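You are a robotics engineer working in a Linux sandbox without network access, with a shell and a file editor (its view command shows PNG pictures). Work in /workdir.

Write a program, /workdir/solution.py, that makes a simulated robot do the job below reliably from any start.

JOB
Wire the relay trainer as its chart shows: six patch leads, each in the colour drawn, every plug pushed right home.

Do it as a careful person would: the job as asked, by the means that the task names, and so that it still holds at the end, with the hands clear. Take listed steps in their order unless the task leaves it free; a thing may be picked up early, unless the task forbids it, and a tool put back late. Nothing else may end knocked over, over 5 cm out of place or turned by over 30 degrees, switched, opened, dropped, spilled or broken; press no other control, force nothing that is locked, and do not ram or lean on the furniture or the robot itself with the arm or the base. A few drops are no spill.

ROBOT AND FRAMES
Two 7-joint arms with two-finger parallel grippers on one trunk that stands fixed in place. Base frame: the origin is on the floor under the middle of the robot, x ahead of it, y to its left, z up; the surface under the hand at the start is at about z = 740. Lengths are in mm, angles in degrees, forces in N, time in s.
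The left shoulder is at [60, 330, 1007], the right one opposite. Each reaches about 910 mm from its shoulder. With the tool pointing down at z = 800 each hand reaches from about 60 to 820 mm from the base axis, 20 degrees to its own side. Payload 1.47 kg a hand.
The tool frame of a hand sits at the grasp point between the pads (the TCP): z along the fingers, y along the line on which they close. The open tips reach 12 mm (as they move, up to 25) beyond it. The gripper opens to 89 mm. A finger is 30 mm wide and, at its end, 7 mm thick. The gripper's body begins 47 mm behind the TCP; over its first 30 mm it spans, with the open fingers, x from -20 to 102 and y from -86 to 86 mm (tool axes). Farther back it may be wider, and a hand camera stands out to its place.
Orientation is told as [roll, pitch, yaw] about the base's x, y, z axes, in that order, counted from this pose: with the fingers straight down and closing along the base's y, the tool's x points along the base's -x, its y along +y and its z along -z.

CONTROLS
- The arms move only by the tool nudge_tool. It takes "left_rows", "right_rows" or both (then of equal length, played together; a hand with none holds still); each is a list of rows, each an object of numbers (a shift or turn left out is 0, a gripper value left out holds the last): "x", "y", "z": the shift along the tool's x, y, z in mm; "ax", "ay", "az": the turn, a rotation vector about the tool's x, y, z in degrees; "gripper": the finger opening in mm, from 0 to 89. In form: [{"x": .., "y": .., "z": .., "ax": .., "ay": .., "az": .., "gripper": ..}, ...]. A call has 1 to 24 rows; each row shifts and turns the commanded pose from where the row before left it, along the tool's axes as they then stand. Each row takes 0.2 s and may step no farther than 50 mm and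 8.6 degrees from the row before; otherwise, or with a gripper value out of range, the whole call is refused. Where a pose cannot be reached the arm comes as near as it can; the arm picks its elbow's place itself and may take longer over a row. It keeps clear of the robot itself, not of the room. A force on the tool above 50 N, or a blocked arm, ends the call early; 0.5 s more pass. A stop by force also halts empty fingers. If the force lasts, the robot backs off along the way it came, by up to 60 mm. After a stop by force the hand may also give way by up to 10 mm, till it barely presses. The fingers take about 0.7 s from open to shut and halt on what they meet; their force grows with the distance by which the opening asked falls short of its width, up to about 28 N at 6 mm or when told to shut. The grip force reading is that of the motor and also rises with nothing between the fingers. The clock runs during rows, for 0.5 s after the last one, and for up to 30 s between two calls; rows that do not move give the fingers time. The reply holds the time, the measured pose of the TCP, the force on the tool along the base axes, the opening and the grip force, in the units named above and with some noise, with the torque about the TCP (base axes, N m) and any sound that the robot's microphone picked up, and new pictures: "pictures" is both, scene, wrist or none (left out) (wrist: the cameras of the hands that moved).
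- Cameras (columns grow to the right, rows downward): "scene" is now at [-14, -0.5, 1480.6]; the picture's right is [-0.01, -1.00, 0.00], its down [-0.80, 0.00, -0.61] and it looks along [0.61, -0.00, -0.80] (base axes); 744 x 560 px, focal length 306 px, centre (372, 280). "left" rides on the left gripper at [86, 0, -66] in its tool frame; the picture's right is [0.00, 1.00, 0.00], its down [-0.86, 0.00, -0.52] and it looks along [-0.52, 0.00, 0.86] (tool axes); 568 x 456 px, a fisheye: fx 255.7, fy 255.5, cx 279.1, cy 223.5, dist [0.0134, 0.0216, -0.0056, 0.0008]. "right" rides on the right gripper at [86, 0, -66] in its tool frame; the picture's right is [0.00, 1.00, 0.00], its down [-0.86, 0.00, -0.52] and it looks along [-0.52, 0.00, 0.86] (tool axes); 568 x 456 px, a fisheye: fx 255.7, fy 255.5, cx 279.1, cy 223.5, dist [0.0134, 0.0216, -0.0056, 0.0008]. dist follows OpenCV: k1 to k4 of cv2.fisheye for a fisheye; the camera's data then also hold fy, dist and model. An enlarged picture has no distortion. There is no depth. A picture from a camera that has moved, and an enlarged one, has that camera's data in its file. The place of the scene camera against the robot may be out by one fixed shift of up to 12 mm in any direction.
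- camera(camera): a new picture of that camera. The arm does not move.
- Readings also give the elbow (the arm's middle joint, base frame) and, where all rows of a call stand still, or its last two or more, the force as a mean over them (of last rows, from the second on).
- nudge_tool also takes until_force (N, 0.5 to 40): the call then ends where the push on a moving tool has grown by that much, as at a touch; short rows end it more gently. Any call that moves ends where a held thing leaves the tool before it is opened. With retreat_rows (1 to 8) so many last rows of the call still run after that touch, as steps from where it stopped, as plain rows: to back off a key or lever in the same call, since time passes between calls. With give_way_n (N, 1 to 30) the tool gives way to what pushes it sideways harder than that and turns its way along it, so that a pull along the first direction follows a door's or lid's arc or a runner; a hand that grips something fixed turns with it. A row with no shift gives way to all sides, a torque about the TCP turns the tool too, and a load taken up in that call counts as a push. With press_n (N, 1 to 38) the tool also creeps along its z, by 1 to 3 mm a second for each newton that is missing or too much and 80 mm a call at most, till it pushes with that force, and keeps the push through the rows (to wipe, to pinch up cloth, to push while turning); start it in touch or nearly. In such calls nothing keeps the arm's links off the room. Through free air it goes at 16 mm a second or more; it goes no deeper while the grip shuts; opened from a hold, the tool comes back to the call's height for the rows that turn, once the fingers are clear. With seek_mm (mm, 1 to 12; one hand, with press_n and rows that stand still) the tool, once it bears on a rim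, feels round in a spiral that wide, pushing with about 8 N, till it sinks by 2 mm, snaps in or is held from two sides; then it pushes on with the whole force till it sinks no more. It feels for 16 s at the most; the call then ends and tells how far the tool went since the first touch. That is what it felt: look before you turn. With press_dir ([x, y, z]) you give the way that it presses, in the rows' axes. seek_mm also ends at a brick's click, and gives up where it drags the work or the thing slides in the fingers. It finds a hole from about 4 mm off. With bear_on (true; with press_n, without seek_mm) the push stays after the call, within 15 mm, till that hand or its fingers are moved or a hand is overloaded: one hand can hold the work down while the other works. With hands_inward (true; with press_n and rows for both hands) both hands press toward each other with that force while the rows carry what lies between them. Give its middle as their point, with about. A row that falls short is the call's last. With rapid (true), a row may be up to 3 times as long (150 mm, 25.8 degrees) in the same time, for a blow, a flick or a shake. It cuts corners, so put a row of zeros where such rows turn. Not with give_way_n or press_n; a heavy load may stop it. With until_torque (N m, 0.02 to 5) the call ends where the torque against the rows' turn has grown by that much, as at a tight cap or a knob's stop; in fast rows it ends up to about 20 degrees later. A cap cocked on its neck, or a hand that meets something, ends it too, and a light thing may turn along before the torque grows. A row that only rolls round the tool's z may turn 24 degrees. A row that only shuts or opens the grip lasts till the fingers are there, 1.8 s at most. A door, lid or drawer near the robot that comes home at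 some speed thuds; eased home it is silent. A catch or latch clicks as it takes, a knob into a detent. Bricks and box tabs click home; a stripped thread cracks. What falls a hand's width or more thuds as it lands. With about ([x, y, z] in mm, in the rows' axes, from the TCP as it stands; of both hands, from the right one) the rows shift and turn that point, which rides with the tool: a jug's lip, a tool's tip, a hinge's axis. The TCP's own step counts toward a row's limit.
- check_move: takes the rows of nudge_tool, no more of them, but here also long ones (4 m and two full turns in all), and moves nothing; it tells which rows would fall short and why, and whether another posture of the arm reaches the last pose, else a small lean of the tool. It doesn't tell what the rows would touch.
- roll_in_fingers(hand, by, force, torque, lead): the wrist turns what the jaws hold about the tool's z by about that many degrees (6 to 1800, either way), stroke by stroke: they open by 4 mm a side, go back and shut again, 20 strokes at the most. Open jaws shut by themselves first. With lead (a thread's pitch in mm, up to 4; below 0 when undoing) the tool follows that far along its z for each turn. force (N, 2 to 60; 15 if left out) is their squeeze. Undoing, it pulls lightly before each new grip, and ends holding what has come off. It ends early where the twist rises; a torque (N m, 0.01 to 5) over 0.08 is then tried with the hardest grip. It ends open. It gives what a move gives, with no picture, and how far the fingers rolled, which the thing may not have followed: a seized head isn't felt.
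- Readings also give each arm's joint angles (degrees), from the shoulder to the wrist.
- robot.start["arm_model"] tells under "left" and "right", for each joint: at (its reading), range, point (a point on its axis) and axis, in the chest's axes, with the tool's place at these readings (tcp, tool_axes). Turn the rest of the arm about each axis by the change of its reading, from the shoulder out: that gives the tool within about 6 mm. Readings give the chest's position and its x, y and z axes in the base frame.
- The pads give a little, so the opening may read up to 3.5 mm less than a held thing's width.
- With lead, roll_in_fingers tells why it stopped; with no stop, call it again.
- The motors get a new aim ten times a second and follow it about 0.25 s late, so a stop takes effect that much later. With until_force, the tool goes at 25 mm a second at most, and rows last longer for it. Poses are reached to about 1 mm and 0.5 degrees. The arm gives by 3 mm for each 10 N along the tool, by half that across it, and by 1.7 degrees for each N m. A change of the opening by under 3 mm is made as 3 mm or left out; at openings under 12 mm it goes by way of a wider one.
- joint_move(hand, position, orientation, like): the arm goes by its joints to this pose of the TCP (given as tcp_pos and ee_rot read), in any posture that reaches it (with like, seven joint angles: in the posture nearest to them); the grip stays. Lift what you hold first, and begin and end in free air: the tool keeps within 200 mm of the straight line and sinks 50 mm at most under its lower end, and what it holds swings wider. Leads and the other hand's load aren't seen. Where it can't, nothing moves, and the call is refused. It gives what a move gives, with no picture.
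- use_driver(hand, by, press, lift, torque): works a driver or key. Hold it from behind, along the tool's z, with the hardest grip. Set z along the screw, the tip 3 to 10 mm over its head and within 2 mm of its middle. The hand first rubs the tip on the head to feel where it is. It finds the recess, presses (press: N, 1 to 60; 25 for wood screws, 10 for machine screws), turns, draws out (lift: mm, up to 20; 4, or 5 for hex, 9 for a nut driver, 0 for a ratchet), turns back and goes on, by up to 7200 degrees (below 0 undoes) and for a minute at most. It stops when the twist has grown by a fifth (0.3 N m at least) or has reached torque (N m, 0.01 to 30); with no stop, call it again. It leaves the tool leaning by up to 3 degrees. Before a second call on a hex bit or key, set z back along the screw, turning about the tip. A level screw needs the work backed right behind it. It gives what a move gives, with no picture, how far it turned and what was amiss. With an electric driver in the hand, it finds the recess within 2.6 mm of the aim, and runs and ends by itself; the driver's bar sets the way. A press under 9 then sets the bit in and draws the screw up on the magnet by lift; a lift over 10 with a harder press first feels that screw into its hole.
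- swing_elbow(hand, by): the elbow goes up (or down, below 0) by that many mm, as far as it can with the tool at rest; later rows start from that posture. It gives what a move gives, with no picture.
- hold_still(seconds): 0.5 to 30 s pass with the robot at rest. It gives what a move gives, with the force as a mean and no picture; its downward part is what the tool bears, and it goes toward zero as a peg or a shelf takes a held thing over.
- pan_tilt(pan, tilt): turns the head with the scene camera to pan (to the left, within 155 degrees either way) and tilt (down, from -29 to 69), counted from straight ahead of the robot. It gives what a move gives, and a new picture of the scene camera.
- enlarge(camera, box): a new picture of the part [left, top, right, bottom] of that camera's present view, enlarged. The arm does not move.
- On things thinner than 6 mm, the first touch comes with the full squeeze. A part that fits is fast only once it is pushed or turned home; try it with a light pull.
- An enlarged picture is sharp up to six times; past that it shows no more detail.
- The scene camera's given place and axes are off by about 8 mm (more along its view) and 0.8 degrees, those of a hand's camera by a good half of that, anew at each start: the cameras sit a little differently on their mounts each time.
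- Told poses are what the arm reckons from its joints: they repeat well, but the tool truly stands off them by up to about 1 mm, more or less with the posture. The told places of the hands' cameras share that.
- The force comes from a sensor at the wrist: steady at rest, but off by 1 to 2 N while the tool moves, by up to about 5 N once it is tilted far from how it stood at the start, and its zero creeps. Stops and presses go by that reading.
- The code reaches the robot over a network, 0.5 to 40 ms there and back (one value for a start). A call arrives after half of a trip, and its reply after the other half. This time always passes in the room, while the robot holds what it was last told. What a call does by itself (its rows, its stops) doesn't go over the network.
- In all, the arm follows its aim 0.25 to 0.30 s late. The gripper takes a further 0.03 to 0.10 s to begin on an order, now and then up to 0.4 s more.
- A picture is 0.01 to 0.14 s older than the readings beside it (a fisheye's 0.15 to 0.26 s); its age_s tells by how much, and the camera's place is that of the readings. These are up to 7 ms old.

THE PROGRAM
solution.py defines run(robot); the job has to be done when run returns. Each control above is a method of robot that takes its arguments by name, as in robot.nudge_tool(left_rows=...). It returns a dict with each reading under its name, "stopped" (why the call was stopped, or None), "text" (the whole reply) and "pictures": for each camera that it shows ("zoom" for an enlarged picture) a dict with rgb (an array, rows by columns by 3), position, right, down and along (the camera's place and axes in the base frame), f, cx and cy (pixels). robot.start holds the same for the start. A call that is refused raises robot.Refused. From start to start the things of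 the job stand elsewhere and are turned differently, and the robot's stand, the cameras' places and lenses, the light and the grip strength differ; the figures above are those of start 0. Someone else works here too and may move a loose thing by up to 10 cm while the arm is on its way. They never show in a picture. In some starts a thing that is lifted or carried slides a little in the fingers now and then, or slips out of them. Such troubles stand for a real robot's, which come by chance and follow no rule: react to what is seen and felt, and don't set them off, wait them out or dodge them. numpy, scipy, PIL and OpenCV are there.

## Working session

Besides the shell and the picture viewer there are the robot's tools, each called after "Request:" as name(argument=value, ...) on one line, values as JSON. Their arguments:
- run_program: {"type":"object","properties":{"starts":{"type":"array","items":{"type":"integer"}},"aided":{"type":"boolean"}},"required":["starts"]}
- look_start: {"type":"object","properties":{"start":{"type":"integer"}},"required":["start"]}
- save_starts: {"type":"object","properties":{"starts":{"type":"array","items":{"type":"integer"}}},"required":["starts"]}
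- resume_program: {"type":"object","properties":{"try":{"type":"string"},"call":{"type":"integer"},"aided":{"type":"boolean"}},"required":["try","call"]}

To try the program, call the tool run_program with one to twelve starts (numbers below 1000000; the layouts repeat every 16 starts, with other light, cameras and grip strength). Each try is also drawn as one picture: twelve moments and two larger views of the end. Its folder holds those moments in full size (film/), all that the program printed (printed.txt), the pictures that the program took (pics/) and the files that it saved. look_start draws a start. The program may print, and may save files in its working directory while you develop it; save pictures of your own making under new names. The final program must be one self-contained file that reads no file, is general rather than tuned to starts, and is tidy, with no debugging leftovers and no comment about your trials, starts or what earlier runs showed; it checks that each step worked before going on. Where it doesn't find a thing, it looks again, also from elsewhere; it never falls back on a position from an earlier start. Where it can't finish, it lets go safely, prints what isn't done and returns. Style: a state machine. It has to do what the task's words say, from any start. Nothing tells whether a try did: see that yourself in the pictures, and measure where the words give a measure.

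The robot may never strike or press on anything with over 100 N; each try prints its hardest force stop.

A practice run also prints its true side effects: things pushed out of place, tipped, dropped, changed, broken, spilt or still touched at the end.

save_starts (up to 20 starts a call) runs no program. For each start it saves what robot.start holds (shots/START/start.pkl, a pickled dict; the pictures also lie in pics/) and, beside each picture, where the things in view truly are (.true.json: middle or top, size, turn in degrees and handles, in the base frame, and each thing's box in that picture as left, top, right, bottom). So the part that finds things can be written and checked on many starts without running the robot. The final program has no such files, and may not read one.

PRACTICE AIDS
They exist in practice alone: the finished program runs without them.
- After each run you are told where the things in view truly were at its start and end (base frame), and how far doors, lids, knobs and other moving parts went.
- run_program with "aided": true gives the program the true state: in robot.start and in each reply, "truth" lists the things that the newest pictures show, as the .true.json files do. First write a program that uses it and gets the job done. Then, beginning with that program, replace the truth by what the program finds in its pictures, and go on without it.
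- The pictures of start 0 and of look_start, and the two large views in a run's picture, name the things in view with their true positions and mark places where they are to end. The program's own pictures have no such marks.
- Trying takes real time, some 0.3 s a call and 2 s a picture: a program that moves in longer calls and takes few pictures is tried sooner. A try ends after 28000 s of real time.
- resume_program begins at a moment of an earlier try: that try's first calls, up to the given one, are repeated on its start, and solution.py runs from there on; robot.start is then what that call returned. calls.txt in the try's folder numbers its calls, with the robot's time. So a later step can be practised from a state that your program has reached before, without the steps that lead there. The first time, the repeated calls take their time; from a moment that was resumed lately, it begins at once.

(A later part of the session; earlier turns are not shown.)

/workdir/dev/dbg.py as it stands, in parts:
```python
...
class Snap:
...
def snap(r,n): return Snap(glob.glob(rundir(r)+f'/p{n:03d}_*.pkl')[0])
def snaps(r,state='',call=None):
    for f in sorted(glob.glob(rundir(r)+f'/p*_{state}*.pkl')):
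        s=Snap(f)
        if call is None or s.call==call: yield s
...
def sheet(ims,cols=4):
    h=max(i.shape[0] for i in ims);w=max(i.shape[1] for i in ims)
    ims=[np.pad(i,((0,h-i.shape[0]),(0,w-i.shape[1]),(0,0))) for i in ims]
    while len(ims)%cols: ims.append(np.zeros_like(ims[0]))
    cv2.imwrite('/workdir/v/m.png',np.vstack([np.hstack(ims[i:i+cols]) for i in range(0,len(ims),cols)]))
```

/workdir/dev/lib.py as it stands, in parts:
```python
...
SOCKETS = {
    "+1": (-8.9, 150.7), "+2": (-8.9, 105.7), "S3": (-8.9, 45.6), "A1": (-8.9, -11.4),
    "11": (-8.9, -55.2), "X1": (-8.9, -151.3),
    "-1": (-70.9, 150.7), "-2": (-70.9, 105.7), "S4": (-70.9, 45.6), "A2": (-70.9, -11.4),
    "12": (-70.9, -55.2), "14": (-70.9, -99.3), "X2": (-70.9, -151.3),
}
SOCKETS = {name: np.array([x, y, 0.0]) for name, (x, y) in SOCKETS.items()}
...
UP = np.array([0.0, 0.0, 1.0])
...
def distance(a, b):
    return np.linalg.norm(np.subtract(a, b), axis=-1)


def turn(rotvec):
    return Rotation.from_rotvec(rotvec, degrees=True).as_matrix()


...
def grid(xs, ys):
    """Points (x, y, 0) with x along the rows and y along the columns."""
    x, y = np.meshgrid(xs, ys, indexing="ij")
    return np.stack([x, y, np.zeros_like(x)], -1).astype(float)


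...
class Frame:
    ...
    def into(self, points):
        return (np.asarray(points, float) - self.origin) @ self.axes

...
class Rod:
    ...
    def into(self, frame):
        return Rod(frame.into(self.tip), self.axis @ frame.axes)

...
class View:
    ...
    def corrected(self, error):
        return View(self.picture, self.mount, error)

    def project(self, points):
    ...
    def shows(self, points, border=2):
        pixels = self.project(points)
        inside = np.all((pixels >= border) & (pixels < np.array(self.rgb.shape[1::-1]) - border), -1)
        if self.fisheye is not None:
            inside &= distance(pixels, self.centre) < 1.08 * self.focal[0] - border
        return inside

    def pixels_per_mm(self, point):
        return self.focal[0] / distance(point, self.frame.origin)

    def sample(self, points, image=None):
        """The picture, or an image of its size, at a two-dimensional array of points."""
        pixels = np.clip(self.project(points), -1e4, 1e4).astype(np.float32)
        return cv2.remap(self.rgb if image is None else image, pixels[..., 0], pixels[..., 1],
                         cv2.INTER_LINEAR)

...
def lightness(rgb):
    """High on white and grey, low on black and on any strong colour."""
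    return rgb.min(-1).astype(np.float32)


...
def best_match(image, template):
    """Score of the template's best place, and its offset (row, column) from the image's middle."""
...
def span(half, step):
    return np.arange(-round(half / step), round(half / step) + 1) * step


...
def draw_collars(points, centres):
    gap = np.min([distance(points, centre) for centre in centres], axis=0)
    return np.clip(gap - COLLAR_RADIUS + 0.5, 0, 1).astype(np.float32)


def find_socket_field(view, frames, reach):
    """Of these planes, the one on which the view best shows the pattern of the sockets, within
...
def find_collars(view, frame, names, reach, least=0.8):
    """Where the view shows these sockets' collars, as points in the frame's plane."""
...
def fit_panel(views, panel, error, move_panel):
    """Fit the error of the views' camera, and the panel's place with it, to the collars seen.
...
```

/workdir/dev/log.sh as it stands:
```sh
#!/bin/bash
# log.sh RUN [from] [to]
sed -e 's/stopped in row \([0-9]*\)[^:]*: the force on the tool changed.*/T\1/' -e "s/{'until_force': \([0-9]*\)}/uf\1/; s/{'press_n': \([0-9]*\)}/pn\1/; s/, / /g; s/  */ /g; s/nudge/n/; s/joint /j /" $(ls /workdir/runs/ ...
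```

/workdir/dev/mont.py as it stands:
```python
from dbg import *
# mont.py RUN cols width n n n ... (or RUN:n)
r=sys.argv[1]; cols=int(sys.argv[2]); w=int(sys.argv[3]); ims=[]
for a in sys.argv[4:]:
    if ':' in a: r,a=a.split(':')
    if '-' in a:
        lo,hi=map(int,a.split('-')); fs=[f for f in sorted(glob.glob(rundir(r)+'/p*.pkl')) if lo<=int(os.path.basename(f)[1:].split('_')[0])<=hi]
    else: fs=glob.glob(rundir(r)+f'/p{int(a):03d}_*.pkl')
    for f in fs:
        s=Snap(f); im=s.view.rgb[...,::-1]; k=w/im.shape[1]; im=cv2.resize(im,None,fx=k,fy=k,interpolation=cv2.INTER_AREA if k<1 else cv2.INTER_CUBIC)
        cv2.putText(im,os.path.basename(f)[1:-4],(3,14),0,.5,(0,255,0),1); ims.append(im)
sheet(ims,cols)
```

```bash
cd /workdir/dev; ./log.sh 018_start11 1 30 | grep -E 'err|mid' | cut -c1-400; W=400 ./log.sh 018_start11 | grep -E '^ ?err|  err' ; ./log.sh 018_start11 | grep -nE 'est-truth|^> (aim|pinch_plug)' | cut -c1-110 | head -70; ls ../runs/018_start11/*.pkl | xargs -n1 basename | tr '\n' ' ' | sed 's/.pkl//g' | cut -c1500-4000
```

```text
 err [[-3.57 0.2 -0.35 -0.01 -0.34 1.57] [-3.29 -4.6 2.62 -0.34 -0.42 -0.24]] [ 650.2 -145.2 786.8] 2.2707900641865564
 rmid[566.1 122.2 747. ] az-110 el0; rmid[611.3 105.8 747. ] az-110 el0; rmid[ 687.1 -388.1 747. ] az88 el0; rmid[ 735.1 -390. 747. ] az87 el0; ymid[6
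> reach_plug ('red' '+1' 'mid[566.1 122.2 747. ] az-110 el0')
> pinch_plug ('red' '+1' 'mid[554.4 120.3 747. ] az-110 el-0')
 measure_lying_plug mid[553.4 118.6 747. ] az-110 el-0 share 0.99
 err [[-3.57 0.2 -0.35 -0.01 -0.34 1.57] [-3.29 -4.6 2.62 -0.34 -0.42 -0.24]] [ 650.2 -145.2 786.8] 2.2707900641865564
26: truth [560.0 120.0 746.0] 90 est-truth [-5.6 0.3 1. ]
27:> pinch_plug ('red' '+1' 'mid[554.4 120.3 747. ] az-110 el-0')
34: truth [560.0 120.0 746.0] 90 est-truth [-6.6 -1.4 1. ]
49:> aim 
52: truth [607.0 52.0 852.0] 0 est-truth [-2.5 -2.2 -2.6]
86: truth [507.0 175.0 747.0] 90 est-truth [-3.2 0.9 0. ]
90: truth [507.0 175.0 747.0] 90 est-truth [-0.5 2.4 0. ]
91:> pinch_plug ('red' 'S3' 'mid[506.5 177.4 747. ] az132 el-0')
98: truth [507.0 175.0 747.0] 90 est-truth [-0.4 1.6 0. ]
103:> aim 
107: truth [606.0 -49.0 853.0] 1 est-truth [-2.9 -3.1 -2.2]
110:> aim 
113: truth [615.0 -49.0 852.0] 1 est-truth [-2.3 -2.3 -2.3]
141: truth [697.0 -385.0 746.0] 90 est-truth [ 0.1 -1.6 1. ]
142:> pinch_plug ('red' '+2' 'mid[ 697.1 -386.6 747. ] az90 el-0')
149: truth [697.0 -385.0 746.0] 90 est-truth [ 0.3 -2. 0.9]
163:> aim 
166: truth [592.0 -15.0 850.0] 1 est-truth [ 0.1 0.6 -1.9]
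190: truth [435.0 107.0 747.0] 90 est-truth [-1. 1.5 0. ]
196: truth [435.0 107.0 747.0] 90 est-truth [ 1. -0.3 0. ]
197:> pinch_plug ('red' '11' 'mid[436. 106.7 747. ] az169 el-0')
204: truth [435.0 107.0 747.0] 90 est-truth [ 1.4 0.1 -0.1]
209:> aim 
212: truth [616.0 -158.0 849.0] 1 est-truth [-0.4 0.3 -1. ]
238: truth [802.0 -378.0 746.0] 90 est-truth [-1.7 -1.4 1. ]
239:> pinch_plug ('yellow' 'X1' 'mid[ 800.3 -379.4 747. ] az89 el-0')
244: truth [802.0 -378.0 746.0] 90 est-truth [-0.5 0.8 -2.8]
248: truth [802.0 -378.0 746.0] 90 est-truth [-0.2 0.9 1. ]
249:> pinch_plug ('yellow' 'X1' 'mid[ 801.8 -377.1 747. ] az90 el0')
256: truth [802.0 -378.0 746.0] 90 est-truth [-0. -0.6 1. ]
266: truth [665.0 -476.0 746.0] 90 est-truth [-1.1 0.9 1. ]
270: truth [665.0 -476.0 746.0] 90 est-truth [-0.1 1.1 1. ]
271:> pinch_plug ('yellow' 'X1' 'mid[ 664.9 -474.9 747. ] az-174 el-0')
278: truth [665.0 -476.0 746.0] 90 est-truth [0.3 0.4 0.9]
291:> aim 
294: truth [618.0 -262.0 850.0] 1 est-truth [-0.9 0.1 -1. ]
315: truth [427.0 -151.0 749.0] 75 est-truth [ 0. -0.2 -2. ]
319: truth [427.0 -151.0 749.0] 75 est-truth [-2.3 1.2 -2. ]
320:> pinch_plug ('yellow' '14' 'mid[ 424.7 -149.8 747. ] az160 el-0')
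327: truth [427.0 -151.0 749.0] 75 est-truth [-0.7 0.2 -1.4]
333:> aim 
336: truth [560.0 -292.0 853.0] 1 est-truth [ 0.7 0.2 -3.6]
360: truth [666.0 122.0 747.0] 90 est-truth [-4.6 0.2 0. ]
361:> pinch_plug ('yellow' 'A1' 'mid[661.4 122.2 747. ] az-116 el-0')
368: truth [666.0 122.0 747.0] 90 est-truth [-5.6 -1.5 -0. ]
383:> aim 
387: truth [550.0 -59.0 850.0] 0 est-truth [-2.5 -2.2 -1.9]
390:> aim 
393: truth [548.0 -59.0 853.0] 1 est-truth [-2.5 -1.4 -1.2]
419: truth [439.0 89.0 749.0] 76 est-truth [-1. 1.6 -2. ]
424: truth [439.0 89.0 749.0] 76 est-truth [-2.2 3.7 -2. ]
425:> pinch_plug ('yellow' 'A1' 'mid[436.8 92.7 747. ] az123 el-0')
432: truth [439.0 89.0 749.0] 76 est-truth [-1.6 2.7 -2.1]
444: truth [387.0 80.0 746.0] 90 est-truth [-0.4 0.4 1. ]
449: truth [387.0 80.0 746.0] 90 est-truth [ 0.5 -0.1 1. ]
450:> pinch_plug ('yellow' 'A1' 'mid[387.5 79.9 747. ] az156 el-0')
457: truth [387.0 80.0 746.0] 90 est-truth [ 1.7 -0.6 0.8]
464:> aim 
468: truth [597.0 -127.0 885.0] 1 est-truth [-1. -0.2 0.4]
473:> aim 
476: truth [607.0 -123.0 886.0] 1 est-truth [-0.6 0.3 0. ]
500: truth [753.0 101.0 746.0] 90 est-truth [-223.3 -478.5 1. ]
501:> pinch_plug ('blue' '-2' 'mid[ 529.7 -377.5 747. ] az88 el-0')
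508: truth [753.0 101.0 746.0] 90 est-truth [-223.4 -479.7 0.8]
523:> aim 
526: truth [753.0 101.0 746.0] 90 est-truth [-206.6 -103.9 101. ]
550: truth [753.0 101.0 746.0] 90 est-truth [-347.7 -16.1 1. ]
556: truth [753.0 101.0 746.0] 90 est-truth [-344.1 -18.3 1. ]
557:> pinch_plug ('blue' 'X2' 'mid[408.9 82.7 747. ] az174 el-0')
562: truth [753.0 101.0 746.0] 90 est-truth [-347.5 -18.3 -2.8]
p572_aim p584_find_plug p586_reach_plug p588_pinch_plug p600_aim p601_aim p630_find_plug p633_reach_plug p635_pinch_plug p646_aim p647_aim p651_aim p652_aim p670_inspect p671_inspect 
```

```bash
cd /workdir/dev; cat > e12.py <<'EOF'
from dbg import *
import re
for r in sys.argv[1:]:
    S=list(snaps(r,'calibrate'))
    T=[t for t in S[0].T if 'trainer' in t['name']][:1]
    print(r,[(t['name'],t.get('centre'),t.get('top'),t.get('turn')) for t in T])
    for side in ('right','left'):
        own=[s for s in S if s.args['camera']==side]
        views=[s.view for s in own]
        err,panel,counts,mis=fit_panel(views,own[0].bench.panel,np.zeros(6),True)
        res=[]
        for v in views:
            v=v.corrected(err); c=find_collars(v,panel,SOCKETS,10)
            d=np.array([panel.into(p)-SOCKETS[n] for n,p in c.items()]).reshape(-1,3)[:,:2]
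            res.append(f'{len(d)}:{d.mean(0).round(1)}±{d.std(0).max():.1f}' if len(d) else '0')
        print('  ',side[0],err.round(2),panel.origin.round(1),round(panel.yaw,2),counts,round(mis,2),*res)
EOF
python3 e12.py 018_start11 018_start0 018_start1 018_start2 018_start3 018_start4 018_start5 018_start6 018_start7 018_start8 018_start9 018_start10 2>&1 | cut -c1-230
```

```text
018_start11 []
   r [-3.29 -4.6   2.62 -0.34 -0.42 -0.24] [ 653.  -143.4  784.5] 4.11 [6, 13, 10, 10] 0.47 6:[ 0.5 -0. ]±0.2 13:[-0.2  0.2]±0.2 10:[ 0.  -0.4]±0.1 10:[0.1 0.1]±0.5
   l [-3.57  0.2  -0.35 -0.01 -0.34  1.57] [ 650.2 -145.2  786.8] 2.27 [8, 13, 9, 8] 0.44 8:[-0.1  0. ]±0.2 13:[0.1 0.1]±0.1 9:[ 0.  -0.2]±0.3 8:[-0.1  0.2]±1.0
018_start0 []
   r [-6.81 -4.41  6.67 -0.1   0.49  0.13] [636.6  26.1 786.4] 1.5 [7, 13, 10, 10] 0.53 7:[0.1 0.9]±0.1 13:[-0.4 -0.1]±0.1 10:[ 0.4 -0.2]±0.3 10:[ 0.1 -0. ]±0.2
   l [-5.25  0.2   1.11 -0.35  0.09 -0.6 ] [636.5  26.1 787.2] 1.54 [8, 13, 9, 8] 0.48 8:[0.2 0.3]±0.1 13:[ 0.1 -0.3]±0.1 9:[-0.4  0.2]±0.3 8:[ 0.1 -0.2]±0.4
018_start1 []
   r [-0.13 -2.35 -3.25  0.2  -0.29  0.38] [588.3 -74.9 785.6] 1.26 [9, 13, 10, 8] 0.31 9:[ 0.1 -0. ]±0.2 13:[-0.   0.2]±0.1 10:[-0.1 -0.2]±0.2 8:[0.  0.1]±0.2
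   l [ 0.09  2.02  1.63 -0.   -0.21 -0.26] [589.3 -76.3 787.9] 1.32 [8, 13, 9, 8] 0.56 8:[0.2 0.6]±0.2 13:[ 0.1 -0.4]±0.1 9:[-0.5  0.3]±0.2 8:[ 0.1 -0.2]±0.5
018_start2 []
   r [ 5.84 -1.76 -1.17  0.08 -0.57 -0.12] [653.9 -86.4 785.7] -2.96 [8, 13, 10, 9] 0.21 8:[ 0.  -0.1]±0.2 13:[0.  0.1]±0.1 10:[-0.  -0.1]±0.1 9:[-0.  0.]±0.2
   l [-2.13  1.79  7.18 -0.37  0.26 -0.01] [654.8 -86.  786.7] -3.36 [8, 13, 9, 8] 0.36 8:[0.1 0.2]±0.3 13:[ 0.1 -0.2]±0.2 9:[-0.2  0.1]±0.2 8:[ 0.1 -0.1]±0.3
018_start3 []
   r [-4.07 -3.92  2.63  0.15  0.61 -0.33] [609.9   7.4 785.8] 2.68 [7, 13, 11, 10] 0.35 7:[-0.   0.3]±0.2 13:[-0.1 -0.1]±0.2 11:[0.2 0.1]±0.3 10:[0. 0.]±0.2
   l [-2.54 -3.02 -2.69  0.15 -0.1  -0.1 ] [608.6   6.9 785.6] 2.97 [8, 13, 9, 8] 0.34 8:[-0.2 -0.3]±0.2 13:[-0.   0.2]±0.1 9:[ 0.1 -0.2]±0.2 8:[-0.  -0.1]±0.3
018_start4 []
   r [-0.97  4.37 -0.19 -0.28 -0.41 -0.32] [644.2 -91.3 785.5] 9.93 [6, 13, 10, 10] 0.32 6:[-0.1 -0.3]±0.1 13:[0.2 0. ]±0.2 10:[-0.1  0. ]±0.2 10:[-0.   0.1]±0.2
   l [ 0.8  -1.87  1.22  0.11 -0.2   0.72] [645.1 -93.4 787.2] 9.25 [8, 13, 9, 10] 0.66 8:[0.  0.7]±0.3 13:[ 0.5 -0.2]±0.2 9:[-0.6 -0.3]±0.4 10:[-0.  -0.1]±0.3
018_start5 []
   r [ 0.71 -1.82 -2.36 -0.31 -0.03 -0.23] [ 668.3 -140.   785.1] 6.56 [6, 13, 11, 9] 0.74 6:[1. 0.]±0.2 13:[-0.5  0.3]±0.2 11:[ 0.1 -0.5]±0.3 9:[ 0.1 -0. ]±0.3
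   l [ 5.86  1.9  -6.   -0.24  0.52 -0.11] [ 670.3 -140.1  785.5] 6.46 [8, 13, 8] 0.24 8:[ 0. -0.]±0.2 13:[-0. -0.]±0.1 8:[ 0.  -0.1]±0.2
018_start6 []
   r [-2.69 -2.35 -0.31  0.11  0.1  -0.01] [ 668.4 -138.8  785.2] -1.54 [7, 13, 10, 9] 0.5 7:[ 0.1 -0.7]±0.1 13:[0.2 0.2]±0.2 10:[-0.3 -0.1]±0.1 9:[0.  0.1]±0.3
   l [-3.76 -2.32 -0.93 -0.08  0.3   0.35] [ 667.4 -139.6  787.1] -1.69 [8, 13, 8] 0.24 8:[ 0. -0.]±0.3 13:[ 0.  -0.1]±0.2 8:[ 0. -0.]±0.2
018_start7 []
   r [-3.93  1.92 -0.3   0.25 -0.1  -0.6 ] [603.5  10.8 785.4] 12.47 [6, 13, 10, 8] 0.32 6:[-0.1 -0.3]±0.2 13:[0.1 0. ]±0.2 10:[-0.1 -0. ]±0.2 8:[-0.   0.1]±0.2
   l [-4.55 -0.78  3.43 -0.3   0.02  0.34] [604.4  10.1 786.3] 11.96 [8, 13, 9, 9] 0.62 8:[-0.2 -0.7]±0.2 13:[-0.2  0.3]±0.2 9:[ 0.5 -0.2]±0.2 9:[0.1 0. ]±0.2
018_start8 []
   r [ 4.84  1.24 -6.14 -0.1   0.54  0.05] [606.   13.3 784.5] -1.0 [9, 13, 10, 7] 0.26 9:[-0.1 -0.1]±0.3 13:[0.1 0. ]±0.2 10:[-0.1  0.1]±0.1 7:[-0.1  0.1]±0.2
   l [-2.5   7.44 -0.07  0.15 -0.79 -0.35] [606.4  13.1 786.4] -1.24 [8, 13, 9, 8] 0.46 8:[0.2 0.5]±0.1 13:[ 0.1 -0.4]±0.2 9:[-0.4  0.3]±0.2 8:[ 0.  -0.1]±0.2
018_start9 []
   r [ 1.05  0.49 -3.54  0.26 -0.02 -0.13] [659.1 -83.1 785.5] 5.13 [7, 13, 11, 11] 0.29 7:[-0.1  0.3]±0.2 13:[-0.1 -0.1]±0.1 11:[ 0.1 -0. ]±0.2 11:[-0. -0.]±0.2
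   l [-9.07 -3.83  7.21  0.43 -0.31  0.08] [657.8 -83.8 786.2] 5.17 [8, 13, 9, 9] 0.48 8:[ 0.4 -0.1]±0.3 13:[-0.3 -0.2]±0.2 9:[0.1 0.5]±0.1 9:[ 0.1 -0.1]±0.3
018_start10 []
   r [-2.44  2.66 -4.07 -0.13  0.21 -0.06] [616.5 -51.  785.6] -4.61 [7, 13, 11, 8] 0.3 7:[ 0. -0.]±0.2 13:[0.  0.1]±0.2 11:[-0. -0.]±0.2 8:[0.1 0.2]±0.4
   l [-3.27 -0.25  1.19  0.17  0.01 -0.25] [616.3 -51.3 787.4] -4.6 [8, 13, 9, 8] 0.62 8:[0.3 0.6]±0.1 13:[ 0.1 -0.5]±0.2 9:[-0.4  0.5]±0.5 8:[ 0.1 -0.2]±0.4
```

```bash
cd /workdir/dev; python3 mont.py 018_start11 4 390 5 7 9 11 15 17 19 21; ./log.sh 018_start11 1 24
```

```text
> find_trainer 
 #1 j l t3 [380.1 599.7 999.6] F[0.1 0.2 0.1] w88.7 [-39 -11 -1 123 0 68 -40] 0 
 #2 j r t6 [379.3 -600.3 1000.1] F[0.3 -0.2 0.0] w88.7 [-39 -11 -1 123 0 68 -40] 0 
> calibrate 
 #4 j r t9 [637.0 -264.2 920.7] F[0.6 0.2 0.2] w88.7 [3 23 4 94 -2 63 -83] 0 
 #6 j r t12 [548.8 -161.9 937.0] F[0.1 0.1 -0.3] w88.7 [20 10 -2 109 0 60 19] 1 
 #8 j r t14 [617.2 -137.1 911.3] F[0.3 0.3 0.3] w88.7 [16 24 0 96 12 58 100] 1 
 #10 j r t18 [610.3 -177.9 881.4] F[0.5 -0.2 0.1] w88.7 [8 28 -1 141 -20 -55 4] 0 
 #12 j r t20 [494.5 -389.2 941.0] F[0.3 -0.2 0.1] w88.7 [-11 -20 2 155 -22 13 1] 2 
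 #13 j r t22 [379.5 -600.6 1000.3] F[0.3 0.0 0.2] w88.7 [-39 -11 -1 123 0 68 -40] 1 
 #14 j l t25 [595.8 -35.5 919.4] F[-0.2 0.1 0.1] w88.7 [34 38 1 71 -1 71 -55] 1 
 #16 j l t28 [523.6 -152.1 934.7] F[0.0 0.1 0.0] w88.7 [48 44 -3 59 2 77 45] 1 
 #18 j l t31 [595.1 -167.5 909.6] F[-0.1 0.5 0.2] w88.7 [41 58 0 40 8 76 129] 0 
 #20 j l t35 [582.0 -128.4 880.0] F[-0.3 0.0 -0.2] w88.7 [54 43 -2 109 39 -41 -18] 0 
 err [[-3.57 0.2 -0.35 -0.01 -0.34 1.57] [-3.29 -4.6 2.62 -0.34 -0.42 -0.24]] [ 650.2 -145.2 786.8] 2.2707900641865564
> read_chart 
 #22 j l t38 [481.2 236.5 940.6] F[-0.1 -0.1 0.1] w88.7 [9 -22 5 160 11 7 -14] 0 
 #23 j l t40 [380.8 599.0 999.8] F[-0.1 0.4 0.2] w88.7 [-38 -11 -2 123 0 68 -40] 2 
 [('red' '+1' 'S3') ('red' '+2' '11') ('yellow' 'A1' 'S4') ('yellow' 'X1' '14') ('blue' '-1' 'A2') ('blue' '-2' 'X2')] [ 0.1 22.7 -13.8 0.4 0.3 -2. ] 
> find_leads 
 rmid[566.1 122.2 747. ] az-110 el0; rmid[611.3 105.8 747. ] az-110 el0; rmid[ 687.1 -388.1 747. ] az88 el0; rmid[ 735.1 -390. 747. ] az87 el0; ymid[6
> choose 
> reach_plug ('red' '+1' 'mid[566.1 122.2 747. ] az-110 el0')
 #30 j l t49 [569.8 132.7 853.1] F[0.1 -0.1 -0.1] w88.7 [16 24 -2 106 26 55 68] 2 
```

View /workdir/v/m.png

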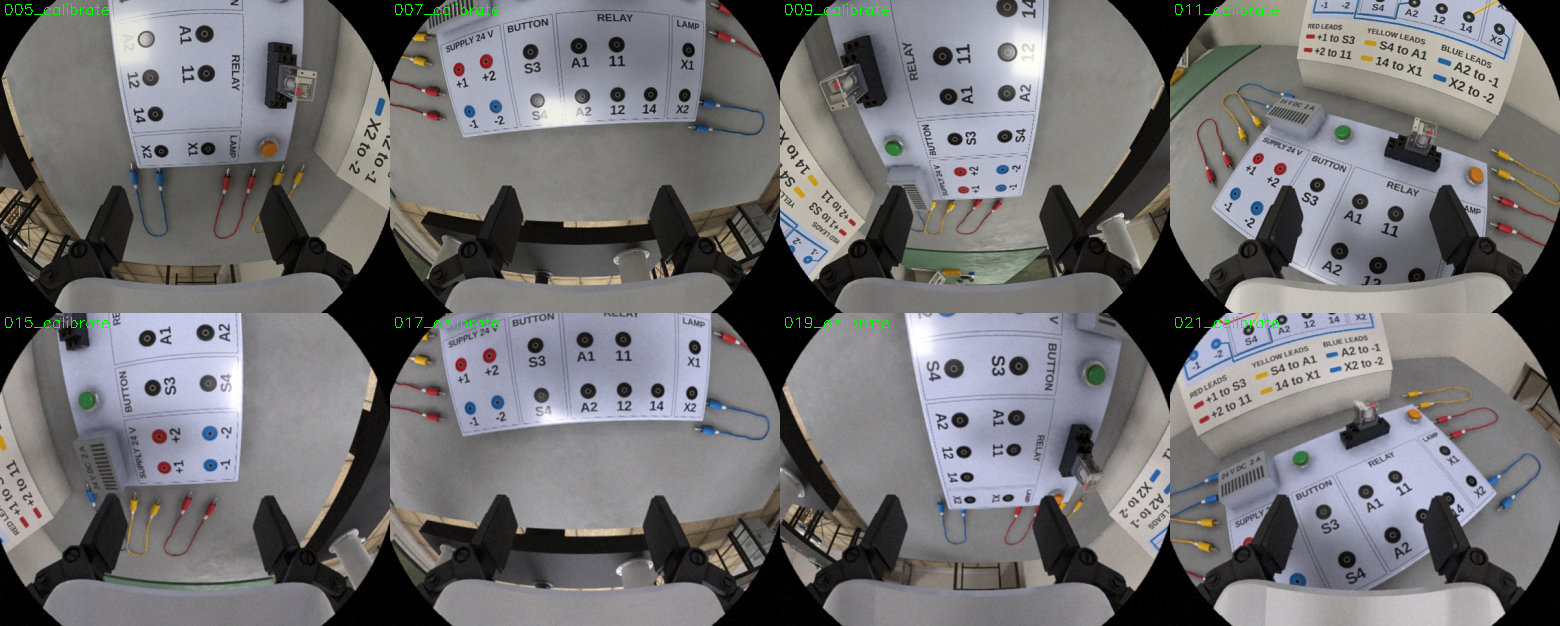

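```bash
cd /workdir/dev; cat > e13.py <<'EOF'
from dbg import *
s=snap('018_start11',7)
for t in s.T:
    if 'plug' not in t['name'] and 'socket' not in t['name']: print(str(t)[:260])
print([t['name'] for t in s.T][:60])
EOF
python3 e13.py
```

```text
{'name': 'red patch lead', 'centre': [621.0, 227.0, 743.0], 'corners': [[660.0, 294.0, 742.0], [625.0, 302.0, 742.0], [569.0, 146.0, 746.0], [614.0, 131.0, 746.0]], 'top_z': 747.0}
{'name': 'red patch lead', 'centre': [721.0, -507.0, 743.0], 'corners': [[745.0, -413.0, 746.0], [697.0, -413.0, 746.0], [703.0, -582.0, 742.0], [734.0, -585.0, 742.0]], 'top_z': 747.0}
{'name': 'yellow patch lead', 'centre': [725.0, 232.0, 744.0], 'corners': [[760.0, 306.0, 745.0], [731.0, 312.0, 742.0], [678.0, 147.0, 746.0], [716.0, 138.0, 746.0]], 'top_z': 747.0}
{'name': 'yellow patch lead', 'centre': [823.0, -500.0, 743.0], 'corners': [[849.0, -407.0, 746.0], [801.0, -406.0, 746.0], [806.0, -574.0, 742.0], [837.0, -574.0, 742.0]], 'top_z': 747.0}
{'name': 'blue patch lead', 'centre': [786.0, 220.0, 743.0], 'corners': [[808.0, 293.0, 742.0], [770.0, 290.0, 742.0], [756.0, 129.0, 746.0], [803.0, 125.0, 746.0]], 'top_z': 747.0}
{'name': 'blue patch lead', 'centre': [551.0, -498.0, 743.0], 'corners': [[566.0, -575.0, 742.0], [577.0, -405.0, 746.0], [529.0, -404.0, 746.0], [533.0, -578.0, 742.0]], 'top_z': 747.0}
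['red patch lead', 'red plug', 'red plug', 'red patch lead', 'red plug', 'red plug', 'yellow patch lead', 'yellow plug', 'yellow plug', 'yellow patch lead', 'yellow plug', 'yellow plug', 'blue patch lead', 'blue plug', 'blue plug', 'blue patch lead']
```

```bash
cd /workdir/dev; cat > e14.py <<'EOF'
from dbg import *
for r in sys.argv[1:]:
    last=None
    for s in snaps(r):
        if s.bench.panel is None: continue
        p=s.bench.panel
        T=[t for t in s.T if 'plug' in t['name'] and t.get('tilt',90)<8 and 795<t['centre'][2]<806]
        out=[]
        for t in T:
            q=p.into(t['centre']); n=min(SOCKETS,key=lambda n:distance(SOCKETS[n][:2],q[:2]))
            out.append(f"{n}{[int(v) for v in t['centre']]}")
        key=(np.round(p.origin[:2]).tolist(),round(p.yaw*2)/2)
        if key!=last: print(os.path.basename(s.f)[:-4],s.args.get('camera'),p.origin.round(1),round(p.yaw,2),*out[:4])
        last=key
EOF
python3 e14.py 018_start11 | cut -c1-170
```

```text
p005_calibrate right [ 678.6 -152.9  786.3] 4.0
p015_calibrate left [ 653.  -143.4  784.5] 4.11
p024_read_chart scene [ 650.2 -145.2  786.8] 2.27
p078_reach_plug left [ 636.9 -146.3  786.8] 1.7 +1[633, 6, 800]
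p089_aim left [ 646.3 -142.9  786.8] 2.01 +1[633, 6, 800]
p092_aim left [ 646.9 -143.8  786.8] 2.09 +1[633, 6, 800]
p116_pinch_plug right [ 653.5 -146.1  786.8] 4.15 +1[634, 6, 800] S3[641, -98, 799]
p129_aim right [ 652.6 -142.4  786.8] 3.93 +1[634, 6, 800] S3[641, -98, 799]
p163_aim right [ 652.8 -144.3  786.8] 3.87 +1[634, 6, 800] S3[641, -99, 799] +2[637, -39, 799]
p185_pinch_plug right [ 652.1 -142.6  786.8] 4.09 +1[634, 6, 800] S3[641, -99, 799] +2[637, -39, 799] 11[648, -199, 799]
p203_reach_plug right [ 652.5 -144.   786.8] 4.07 +1[634, 6, 800] S3[641, -99, 799] +2[637, -39, 799] 11[648, -199, 799]
p205_pinch_plug right [ 652.8 -144.4  786.8] 4.36 +1[634, 6, 800] S3[641, -99, 799] +2[637, -39, 799] 11[648, -199, 799]
p217_aim right [ 653.  -143.9  786.8] 3.89 +1[634, 6, 800] S3[641, -99, 799] +2[637, -39, 799] 11[648, -199, 799]
p235_reach_plug right [ 652.2 -144.3  786.8] 3.87 +1[634, 6, 800] S3[641, -99, 799] +2[637, -39, 799] 11[648, -199, 799]
p247_aim right [ 653.3 -144.8  786.8] 3.88 +1[634, 6, 800] S3[641, -99, 799] +2[637, -39, 799] 11[648, -199, 799]
p281_aim left [ 648.3 -145.6  786.8] 1.5 +1[634, 6, 800] S3[641, -99, 799] +2[637, -39, 799] 11[648, -199, 799]
p284_aim left [ 647.  -147.3  786.8] 1.85 +1[634, 6, 800] S3[641, -99, 799] +2[637, -39, 799] 11[648, -199, 799]
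p308_reach_plug right [ 642.4 -150.6  786.8] 1.36 +1[634, 6, 800] S3[641, -99, 799] +2[637, -39, 799] 11[648, -199, 799]
p338_aim right [ 653.  -144.4  786.8] 4.15 +1[634, 6, 800] S3[641, -99, 799] +2[637, -39, 799] 11[648, -199, 799]
p363_pinch_plug right [ 654.7 -145.1  786.8] 3.0 +1[634, 6, 800] S3[641, -99, 799] +2[637, -39, 799] 11[648, -199, 799]
p377_aim right [ 652.6 -143.   786.8] 3.83 +1[634, 6, 800] S3[641, -99, 799] +2[637, -39, 799] 11[648, -199, 799]
p460_aim right [ 652.7 -144.   786.8] 3.9 +1[634, 6, 800] S3[641, -99, 799] +2[637, -39, 799] 11[648, -199, 799]
p490_search_plug scene [ 653.1 -143.3  786.8] 3.98 +1[634, 6, 800] S3[641, -99, 799] +2[637, -39, 799] 11[648, -199, 799]
p496_search_plug right [ 654.  -142.5  786.8] 4.02 +1[634, 6, 800] S3[641, -99, 799] +2[637, -39, 799] 11[648, -199, 799]
p499_search_plug left [ 651.4 -143.2  786.8] 4.03 +1[634, 6, 800] S3[641, -99, 799] +2[637, -39, 799] 11[648, -199, 799]
p501_reach_plug left [ 639.6 -145.4  786.8] 1.88 +1[634, 6, 800] S3[641, -99, 799] +2[637, -39, 799] 11[648, -199, 799]
p532_reach_plug left [ 635.4 -143.   786.8] 2.05 +1[634, 6, 800] S3[641, -99, 799] +2[637, -39, 799] 11[648, -199, 799]
p647_aim right [ 652.9 -142.5  786.8] 3.86 +1[634, 6, 800] S3[641, -99, 799] +2[637, -39, 799] 11[648, -199, 799]
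p652_aim right [ 652.3 -142.2  786.8] 4.02 +1[634, 6, 800] S3[641, -99, 799] +2[637, -39, 799] 11[648, -199, 799]
```

```bash
cd /workdir/dev; cat > e15.py <<'EOF'
from dbg import *
def true_panel(r):
    s=list(snaps(r))[-1]; p=s.bench.panel
    T=[t['centre'] for t in s.T if t['name'].endswith('plug') and t.get('tilt',90)<3 and 797<t['centre'][2]<803]
    if len(T)<4: return None
    K=np.array([min(SOCKETS.values(),key=lambda k:distance(k[:2],p.into(t)[:2])) for t in T])[:,:2]; T=np.array(T)[:,:2]
    a,b=K-K.mean(0),T-T.mean(0); yaw=np.degrees(np.arctan2(np.sum(a[:,0]*b[:,1]-a[:,1]*b[:,0]),np.sum(a*b)))
    return T.mean(0)-turn(UP*yaw)[:2,:2]@K.mean(0),yaw
def sight(views,panel,error):
    S=[]
    for view in views:
        view = view.corrected(error)
        score, seen = find_socket_field(view, [Frame(panel.origin, turn(UP * a) @ panel.axes) for a in (-3, 0, 3)], (40, 40))
        collars = find_collars(view, seen, SOCKETS, reach=10)
        S.append((np.array([SOCKETS[name] for name in collars]).reshape(-1, 3), view.project(np.reshape(list(collars.values()), (-1, 3)))))
    return S
def fit(views,S,panel,wr,wv,loss,fs):
    def unpack(x): return x[:6], Frame(panel.origin + x[6:9], turn(UP * x[9]) @ panel.axes)
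    def mis(x):
        trial, frame = unpack(x); sh=x[10:].reshape(-1,3)
        return np.concatenate([(view.corrected(trial).project(frame.out(places)+d) - pixels).ravel()/ view.pixels_per_mm(panel.origin) for view, (places, pixels),d in zip(views, S,sh)])
    w=np.array([0.06]*3+[wr]*3+[0.001]*4+[wv]*3*len(views))
    f=least_squares(lambda x:np.r_[mis(x),x*w],np.zeros(len(w)),loss=loss,f_scale=fs)
    return *unpack(f.x),mis(f.x)
if __name__=='__main__':
  R=[]
  for k in range(12):
    r=f'018_start{k}'+'' ; r=r if k!=1 else r
    SS=[Snap(f) for f in sorted(glob.glob(f'/workdir/runs/018_start{k}/p*_calibrate.pkl'))]
    import dbg; dbg.rundir=lambda r:f'/workdir/runs/{r}'
    tp=true_panel(r); row=[]
    for side in ('right','left'):
        own=[s for s in SS if s.args['camera']==side]; views=[s.view for s in own]; p0=own[0].bench.panel
        S=sight(views,p0,np.zeros(6))
        e,p,m=fit(views,S,p0,0.3,100,'soft_l1',0.5); S2=sight(views,p,e)
        for SX,a in (S,(0.3,100,'soft_l1',0.5)),(S2,(0.3,100,'soft_l1',0.5)),(S2,(1,0.5,'soft_l1',0.5)),(S2,(1,0.5,'cauchy',0.4)),(S2,(2,0.5,'soft_l1',0.5)):
            e,p,m=fit(views,SX,p0,*a); row.append([p.yaw-tp[1],*(p.origin[:2]-tp[0]),p.origin[2]])
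    row=np.array(row); R.append(row); print(k,row[:,0].round(2))
  R=np.array(R).reshape(-1,5,4); print('rms yaw,x,y; z std',np.sqrt((R[...,:3]**2).mean(0)).T,R[...,3].std(0),R[::2,:,3].mean(0),R[1::2,:,3].mean(0))
EOF
python3 e15.py
```

```text
0 [-0.02 -0.02  0.01  0.02  0.06  0.01  0.01 -0.01  0.02 -0.11]
1 [-0.04 -0.04  0.05  0.05  0.11  0.01  0.01  0.02  0.02 -0.03]
2 [ 0.12  0.12  0.08  0.08  0.04 -0.29 -0.28 -0.1  -0.1  -0.12]
3 [-0.27 -0.27 -0.32 -0.29 -0.4   0.02  0.02 -0.08 -0.08 -0.11]
4 [ 0.06  0.06  0.02  0.02 -0.01 -0.62 -0.61 -0.42 -0.34 -0.31]
5 [0.23 0.23 0.15 0.08 0.12 0.13 0.12 0.13 0.14 0.1 ]
6 [-0.1  -0.1  -0.08 -0.07 -0.12 -0.26 -0.26 -0.06 -0.05 -0.02]
7 [0.66 0.66 0.41 0.36 0.29 0.15 0.15 0.2  0.19 0.3 ]
8 [-0.28 -0.28 -0.25 -0.25 -0.23 -0.51 -0.51 -0.57 -0.56 -0.64]
9 [-0.29 -0.29 -0.26 -0.26 -0.32 -0.26 -0.25 -0.16 -0.15 -0.19]
10 [-0.06 -0.06 -0.09 -0.1  -0.09 -0.05 -0.05 -0.06 -0.08 -0.11]
11 [ 0.14  0.14  0.14  0.06  0.09 -1.7  -1.69 -1.3  -1.23 -1.16]
rms yaw,x,y; z std [[0.44 0.43 0.34 0.32 0.32]
 [1.09 1.08 1.04 1.04 1.04]
 [0.77 0.77 0.72 0.72 0.71]] [0.88 0.88 0.95 0.91 0.95] [785.42 785.42 785.47 785.47 785.47] [786.69 786.7  786.81 786.78 786.8 ]
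```

```bash
cd /workdir/dev; cat > e16.py <<'EOF'
from e15 import *
SS=[Snap(f) for f in sorted(glob.glob(f'/workdir/runs/018_start11/p*_calibrate.pkl'))]
own=[s for s in SS if s.args['camera']=='left']; views=[s.view for s in own]; p0=own[0].bench.panel
S=sight(views,p0,np.zeros(6))
ims=[]
for v,(K,px),s in zip(views,S,own):
    # free PnP
    def m(x): return (v.corrected(x).project(p0.out(K))-px).ravel()
    f=least_squares(m,np.zeros(6)); print(f.x.round(2),'rms px',np.sqrt(np.mean(f.fun**2)).round(2),np.abs(f.fun).reshape(-1,2).max(1).round(1), s.reply['pictures']['left'].get('age_s'), s.tool.origin)
    im=cv2.resize(v.rgb[...,::-1],None,fx=1.3,fy=1.3,interpolation=cv2.INTER_CUBIC)
    for p in px: cv2.circle(im,tuple(((p+.5)*1.3*8).astype(int)),12,(0,255,0),-1,cv2.LINE_AA,3)
    ims.append(im)
sheet(ims[2:],2)
for drop in range(4):
    idx=[i for i in range(4) if i!=drop]
    e,p,mm=fit([views[i] for i in idx],[S[i] for i in idx],p0,1,.5,'soft_l1',.5); print(drop,e.round(2),p.yaw,p.origin)
EOF
python3 e16.py
```

```text
[-5.6  -0.94  1.11  0.26  0.24 -0.31] rms px 0.06 [0.1 0.  0.1 0.  0.1 0.1 0.1 0.1] 0.238 [595.8 -35.5 919.4]
[-0.55  0.07  1.97  0.01 -0.36 -0.23] rms px 0.1 [0.1 0.1 0.2 0.1 0.2 0.1 0.  0.1 0.3 0.1 0.1 0.1 0. ] 0.253 [ 523.6 -152.1  934.7]
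[-2.52  3.44  2.63  0.46 -0.56 -0.29] rms px 0.05 [0.1 0.  0.1 0.  0.1 0.  0.  0.  0.1] 0.254 [ 595.1 -167.5  909.6]
[-4.04 -3.03  2.85  1.4  -0.59 -0.18] rms px 0.41 [0.4 0.  0.2 0.3 1.1 0.8 0.6 0.1] 0.236 [ 582.  -128.4  880. ]
0 [-3.87  0.54 -0.35  0.23 -0.25  1.11] 2.708828401922588 [ 650.11 -144.92  786.67]
1 [-3.96  1.17 -0.13  0.49 -0.18  0.8 ] 2.9354715696479303 [ 650.41 -145.12  786.2 ]
2 [-4.38  0.48 -0.58  0.19  0.03  1.18] 2.630841182714178 [ 650.72 -145.31  786.6 ]
3 [-3.47  0.29  1.59  0.05 -0.25  0.01] 3.8391073985793582 [ 650.86 -143.78  784.76]
```

View /workdir/v/m.png

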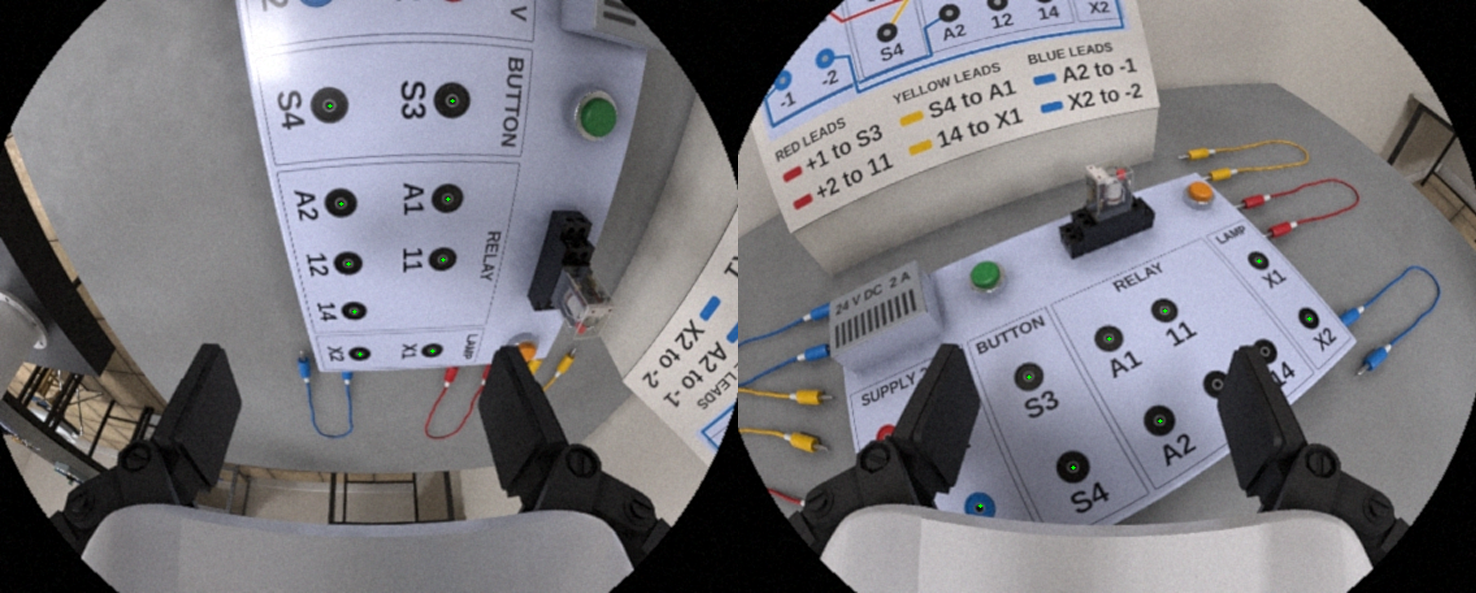

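```bash
cd /workdir/dev; cat > e17.py <<'EOF'
from e15 import *
import dbg, lib
dbg.rundir=lambda r:f'/workdir/runs/{r}'
def collars(view, frame):
    step = 0.5; reach=10
    template = draw_collars(grid(span(13, step), span(13, step)), [np.zeros(3)])
    window = grid(span(13 + reach, step), span(13 + reach, step)); light = lightness(view.rgb); out=[]
    for name in SOCKETS:
        score, offset = best_match(view.sample(frame.out(window + SOCKETS[name]), light), template)
        point = frame.out(SOCKETS[name] + [*offset * step, 0])
        if score>0.8 and view.shows(point, border=15): out.append((SOCKETS[name],view.project(point),score))
    return [np.array(v) for v in zip(*out)]
D=[]
for k in range(12):
    r=f'018_start{k}'; tp=true_panel(r)
    SS=[Snap(f) for f in sorted(glob.glob(f'/workdir/runs/{r}/p*_calibrate.pkl'))]
    for side in ('right','left'):
        own=[s for s in SS if s.args['camera']==side]; views=[s.view for s in own]; p0=own[0].bench.panel; C=[]
        for v in views:
            _, seen = find_socket_field(v, [Frame(p0.origin, turn(UP * a) @ p0.axes) for a in (-3, 0, 3)], (40, 40))
            C.append(collars(v,seen))
        D.append((views,C,p0,tp))
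pickle.dump(D,open('/tmp/D.pkl','wb'))
A=[]
for views,C,p0,tp in D:
    for v,(K,px,sc) in zip(views,C):
        f=least_squares(lambda x:(v.corrected(x).project(p0.out(K))-px).ravel(),np.zeros(6),loss='cauchy',f_scale=.15)
        A+=list(zip(sc,np.hypot(*f.fun.reshape(-1,2).T)))
A=np.array(A)
for lo,hi in (.8,.85),(.85,.88),(.88,.9),(.9,.92),(.92,.94),(.94,.96),(.96,1):
    m=(A[:,0]>=lo)&(A[:,0]<hi); print(lo,m.sum(),np.percentile(A[m,1],[50,90,100]) if m.any() else '')
for least,a in (0.8,(0.3,100,'soft_l1',0.5)),(0.9,(0.3,100,'soft_l1',0.5)),(0.9,(1,100,'soft_l1',0.5)),(0.9,(1,0.5,'soft_l1',0.5)),(0.8,(0.5,0.3,'cauchy',0.15)),(0.9,(0.5,0.3,'cauchy',0.15)),(0.9,(0.5,0.3,'soft_l1',0.2)):
    R=[]
    for views,C,p0,tp in D:
        e,p,m=fit(views,[(K[sc>least],px[sc>least]) for K,px,sc in C],p0,*a); R.append([p.yaw-tp[1],*(p.origin[:2]-tp[0]),p.origin[2]-786,min((sc>least).sum() for _,_,sc in C)])
    R=np.array(R); print(least,a,'rms',np.sqrt((R**2).mean(0))[:4],'max',np.abs(R).max(0)[:4],R[:,4].min())
EOF
python3 e17.py
```

```text
0.8 11 [0.38 2.25 2.55]
0.85 8 [0.48 1.31 1.44]
0.88 3 [0.52 0.61 0.63]
0.9 11 [0.18 0.49 0.6 ]
0.92 42 [0.09 0.32 0.4 ]
0.94 145 [0.08 0.22 0.44]
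0.96 696 [0.08 0.17 0.51]
0.8 (0.3, 100, 'soft_l1', 0.5) rms [0.44 1.09 0.77 0.88] max [1.7  2.88 1.98 1.93] 6.0
0.9 (0.3, 100, 'soft_l1', 0.5) rms [0.43 1.08 0.77 0.89] max [1.67 2.87 1.98 1.93] 6.0
0.9 (1, 100, 'soft_l1', 0.5) rms [0.43 1.08 0.77 0.89] max [1.66 2.87 1.98 1.93] 6.0
0.9 (1, 0.5, 'soft_l1', 0.5) rms [0.3  1.05 0.7  0.95] max [1.17 2.77 1.79 2.25] 6.0
0.8 (0.5, 0.3, 'cauchy', 0.15) rms [0.3  1.03 0.75 0.93] max [1.24 2.79 1.91 2.01] 6.0
0.9 (0.5, 0.3, 'cauchy', 0.15) rms [0.29 1.04 0.75 1.  ] max [1.15 2.75 1.91 2.12] 6.0
0.9 (0.5, 0.3, 'soft_l1', 0.2) rms [0.28 1.04 0.69 0.98] max [1.12 2.78 1.72 2.28] 6.0
```

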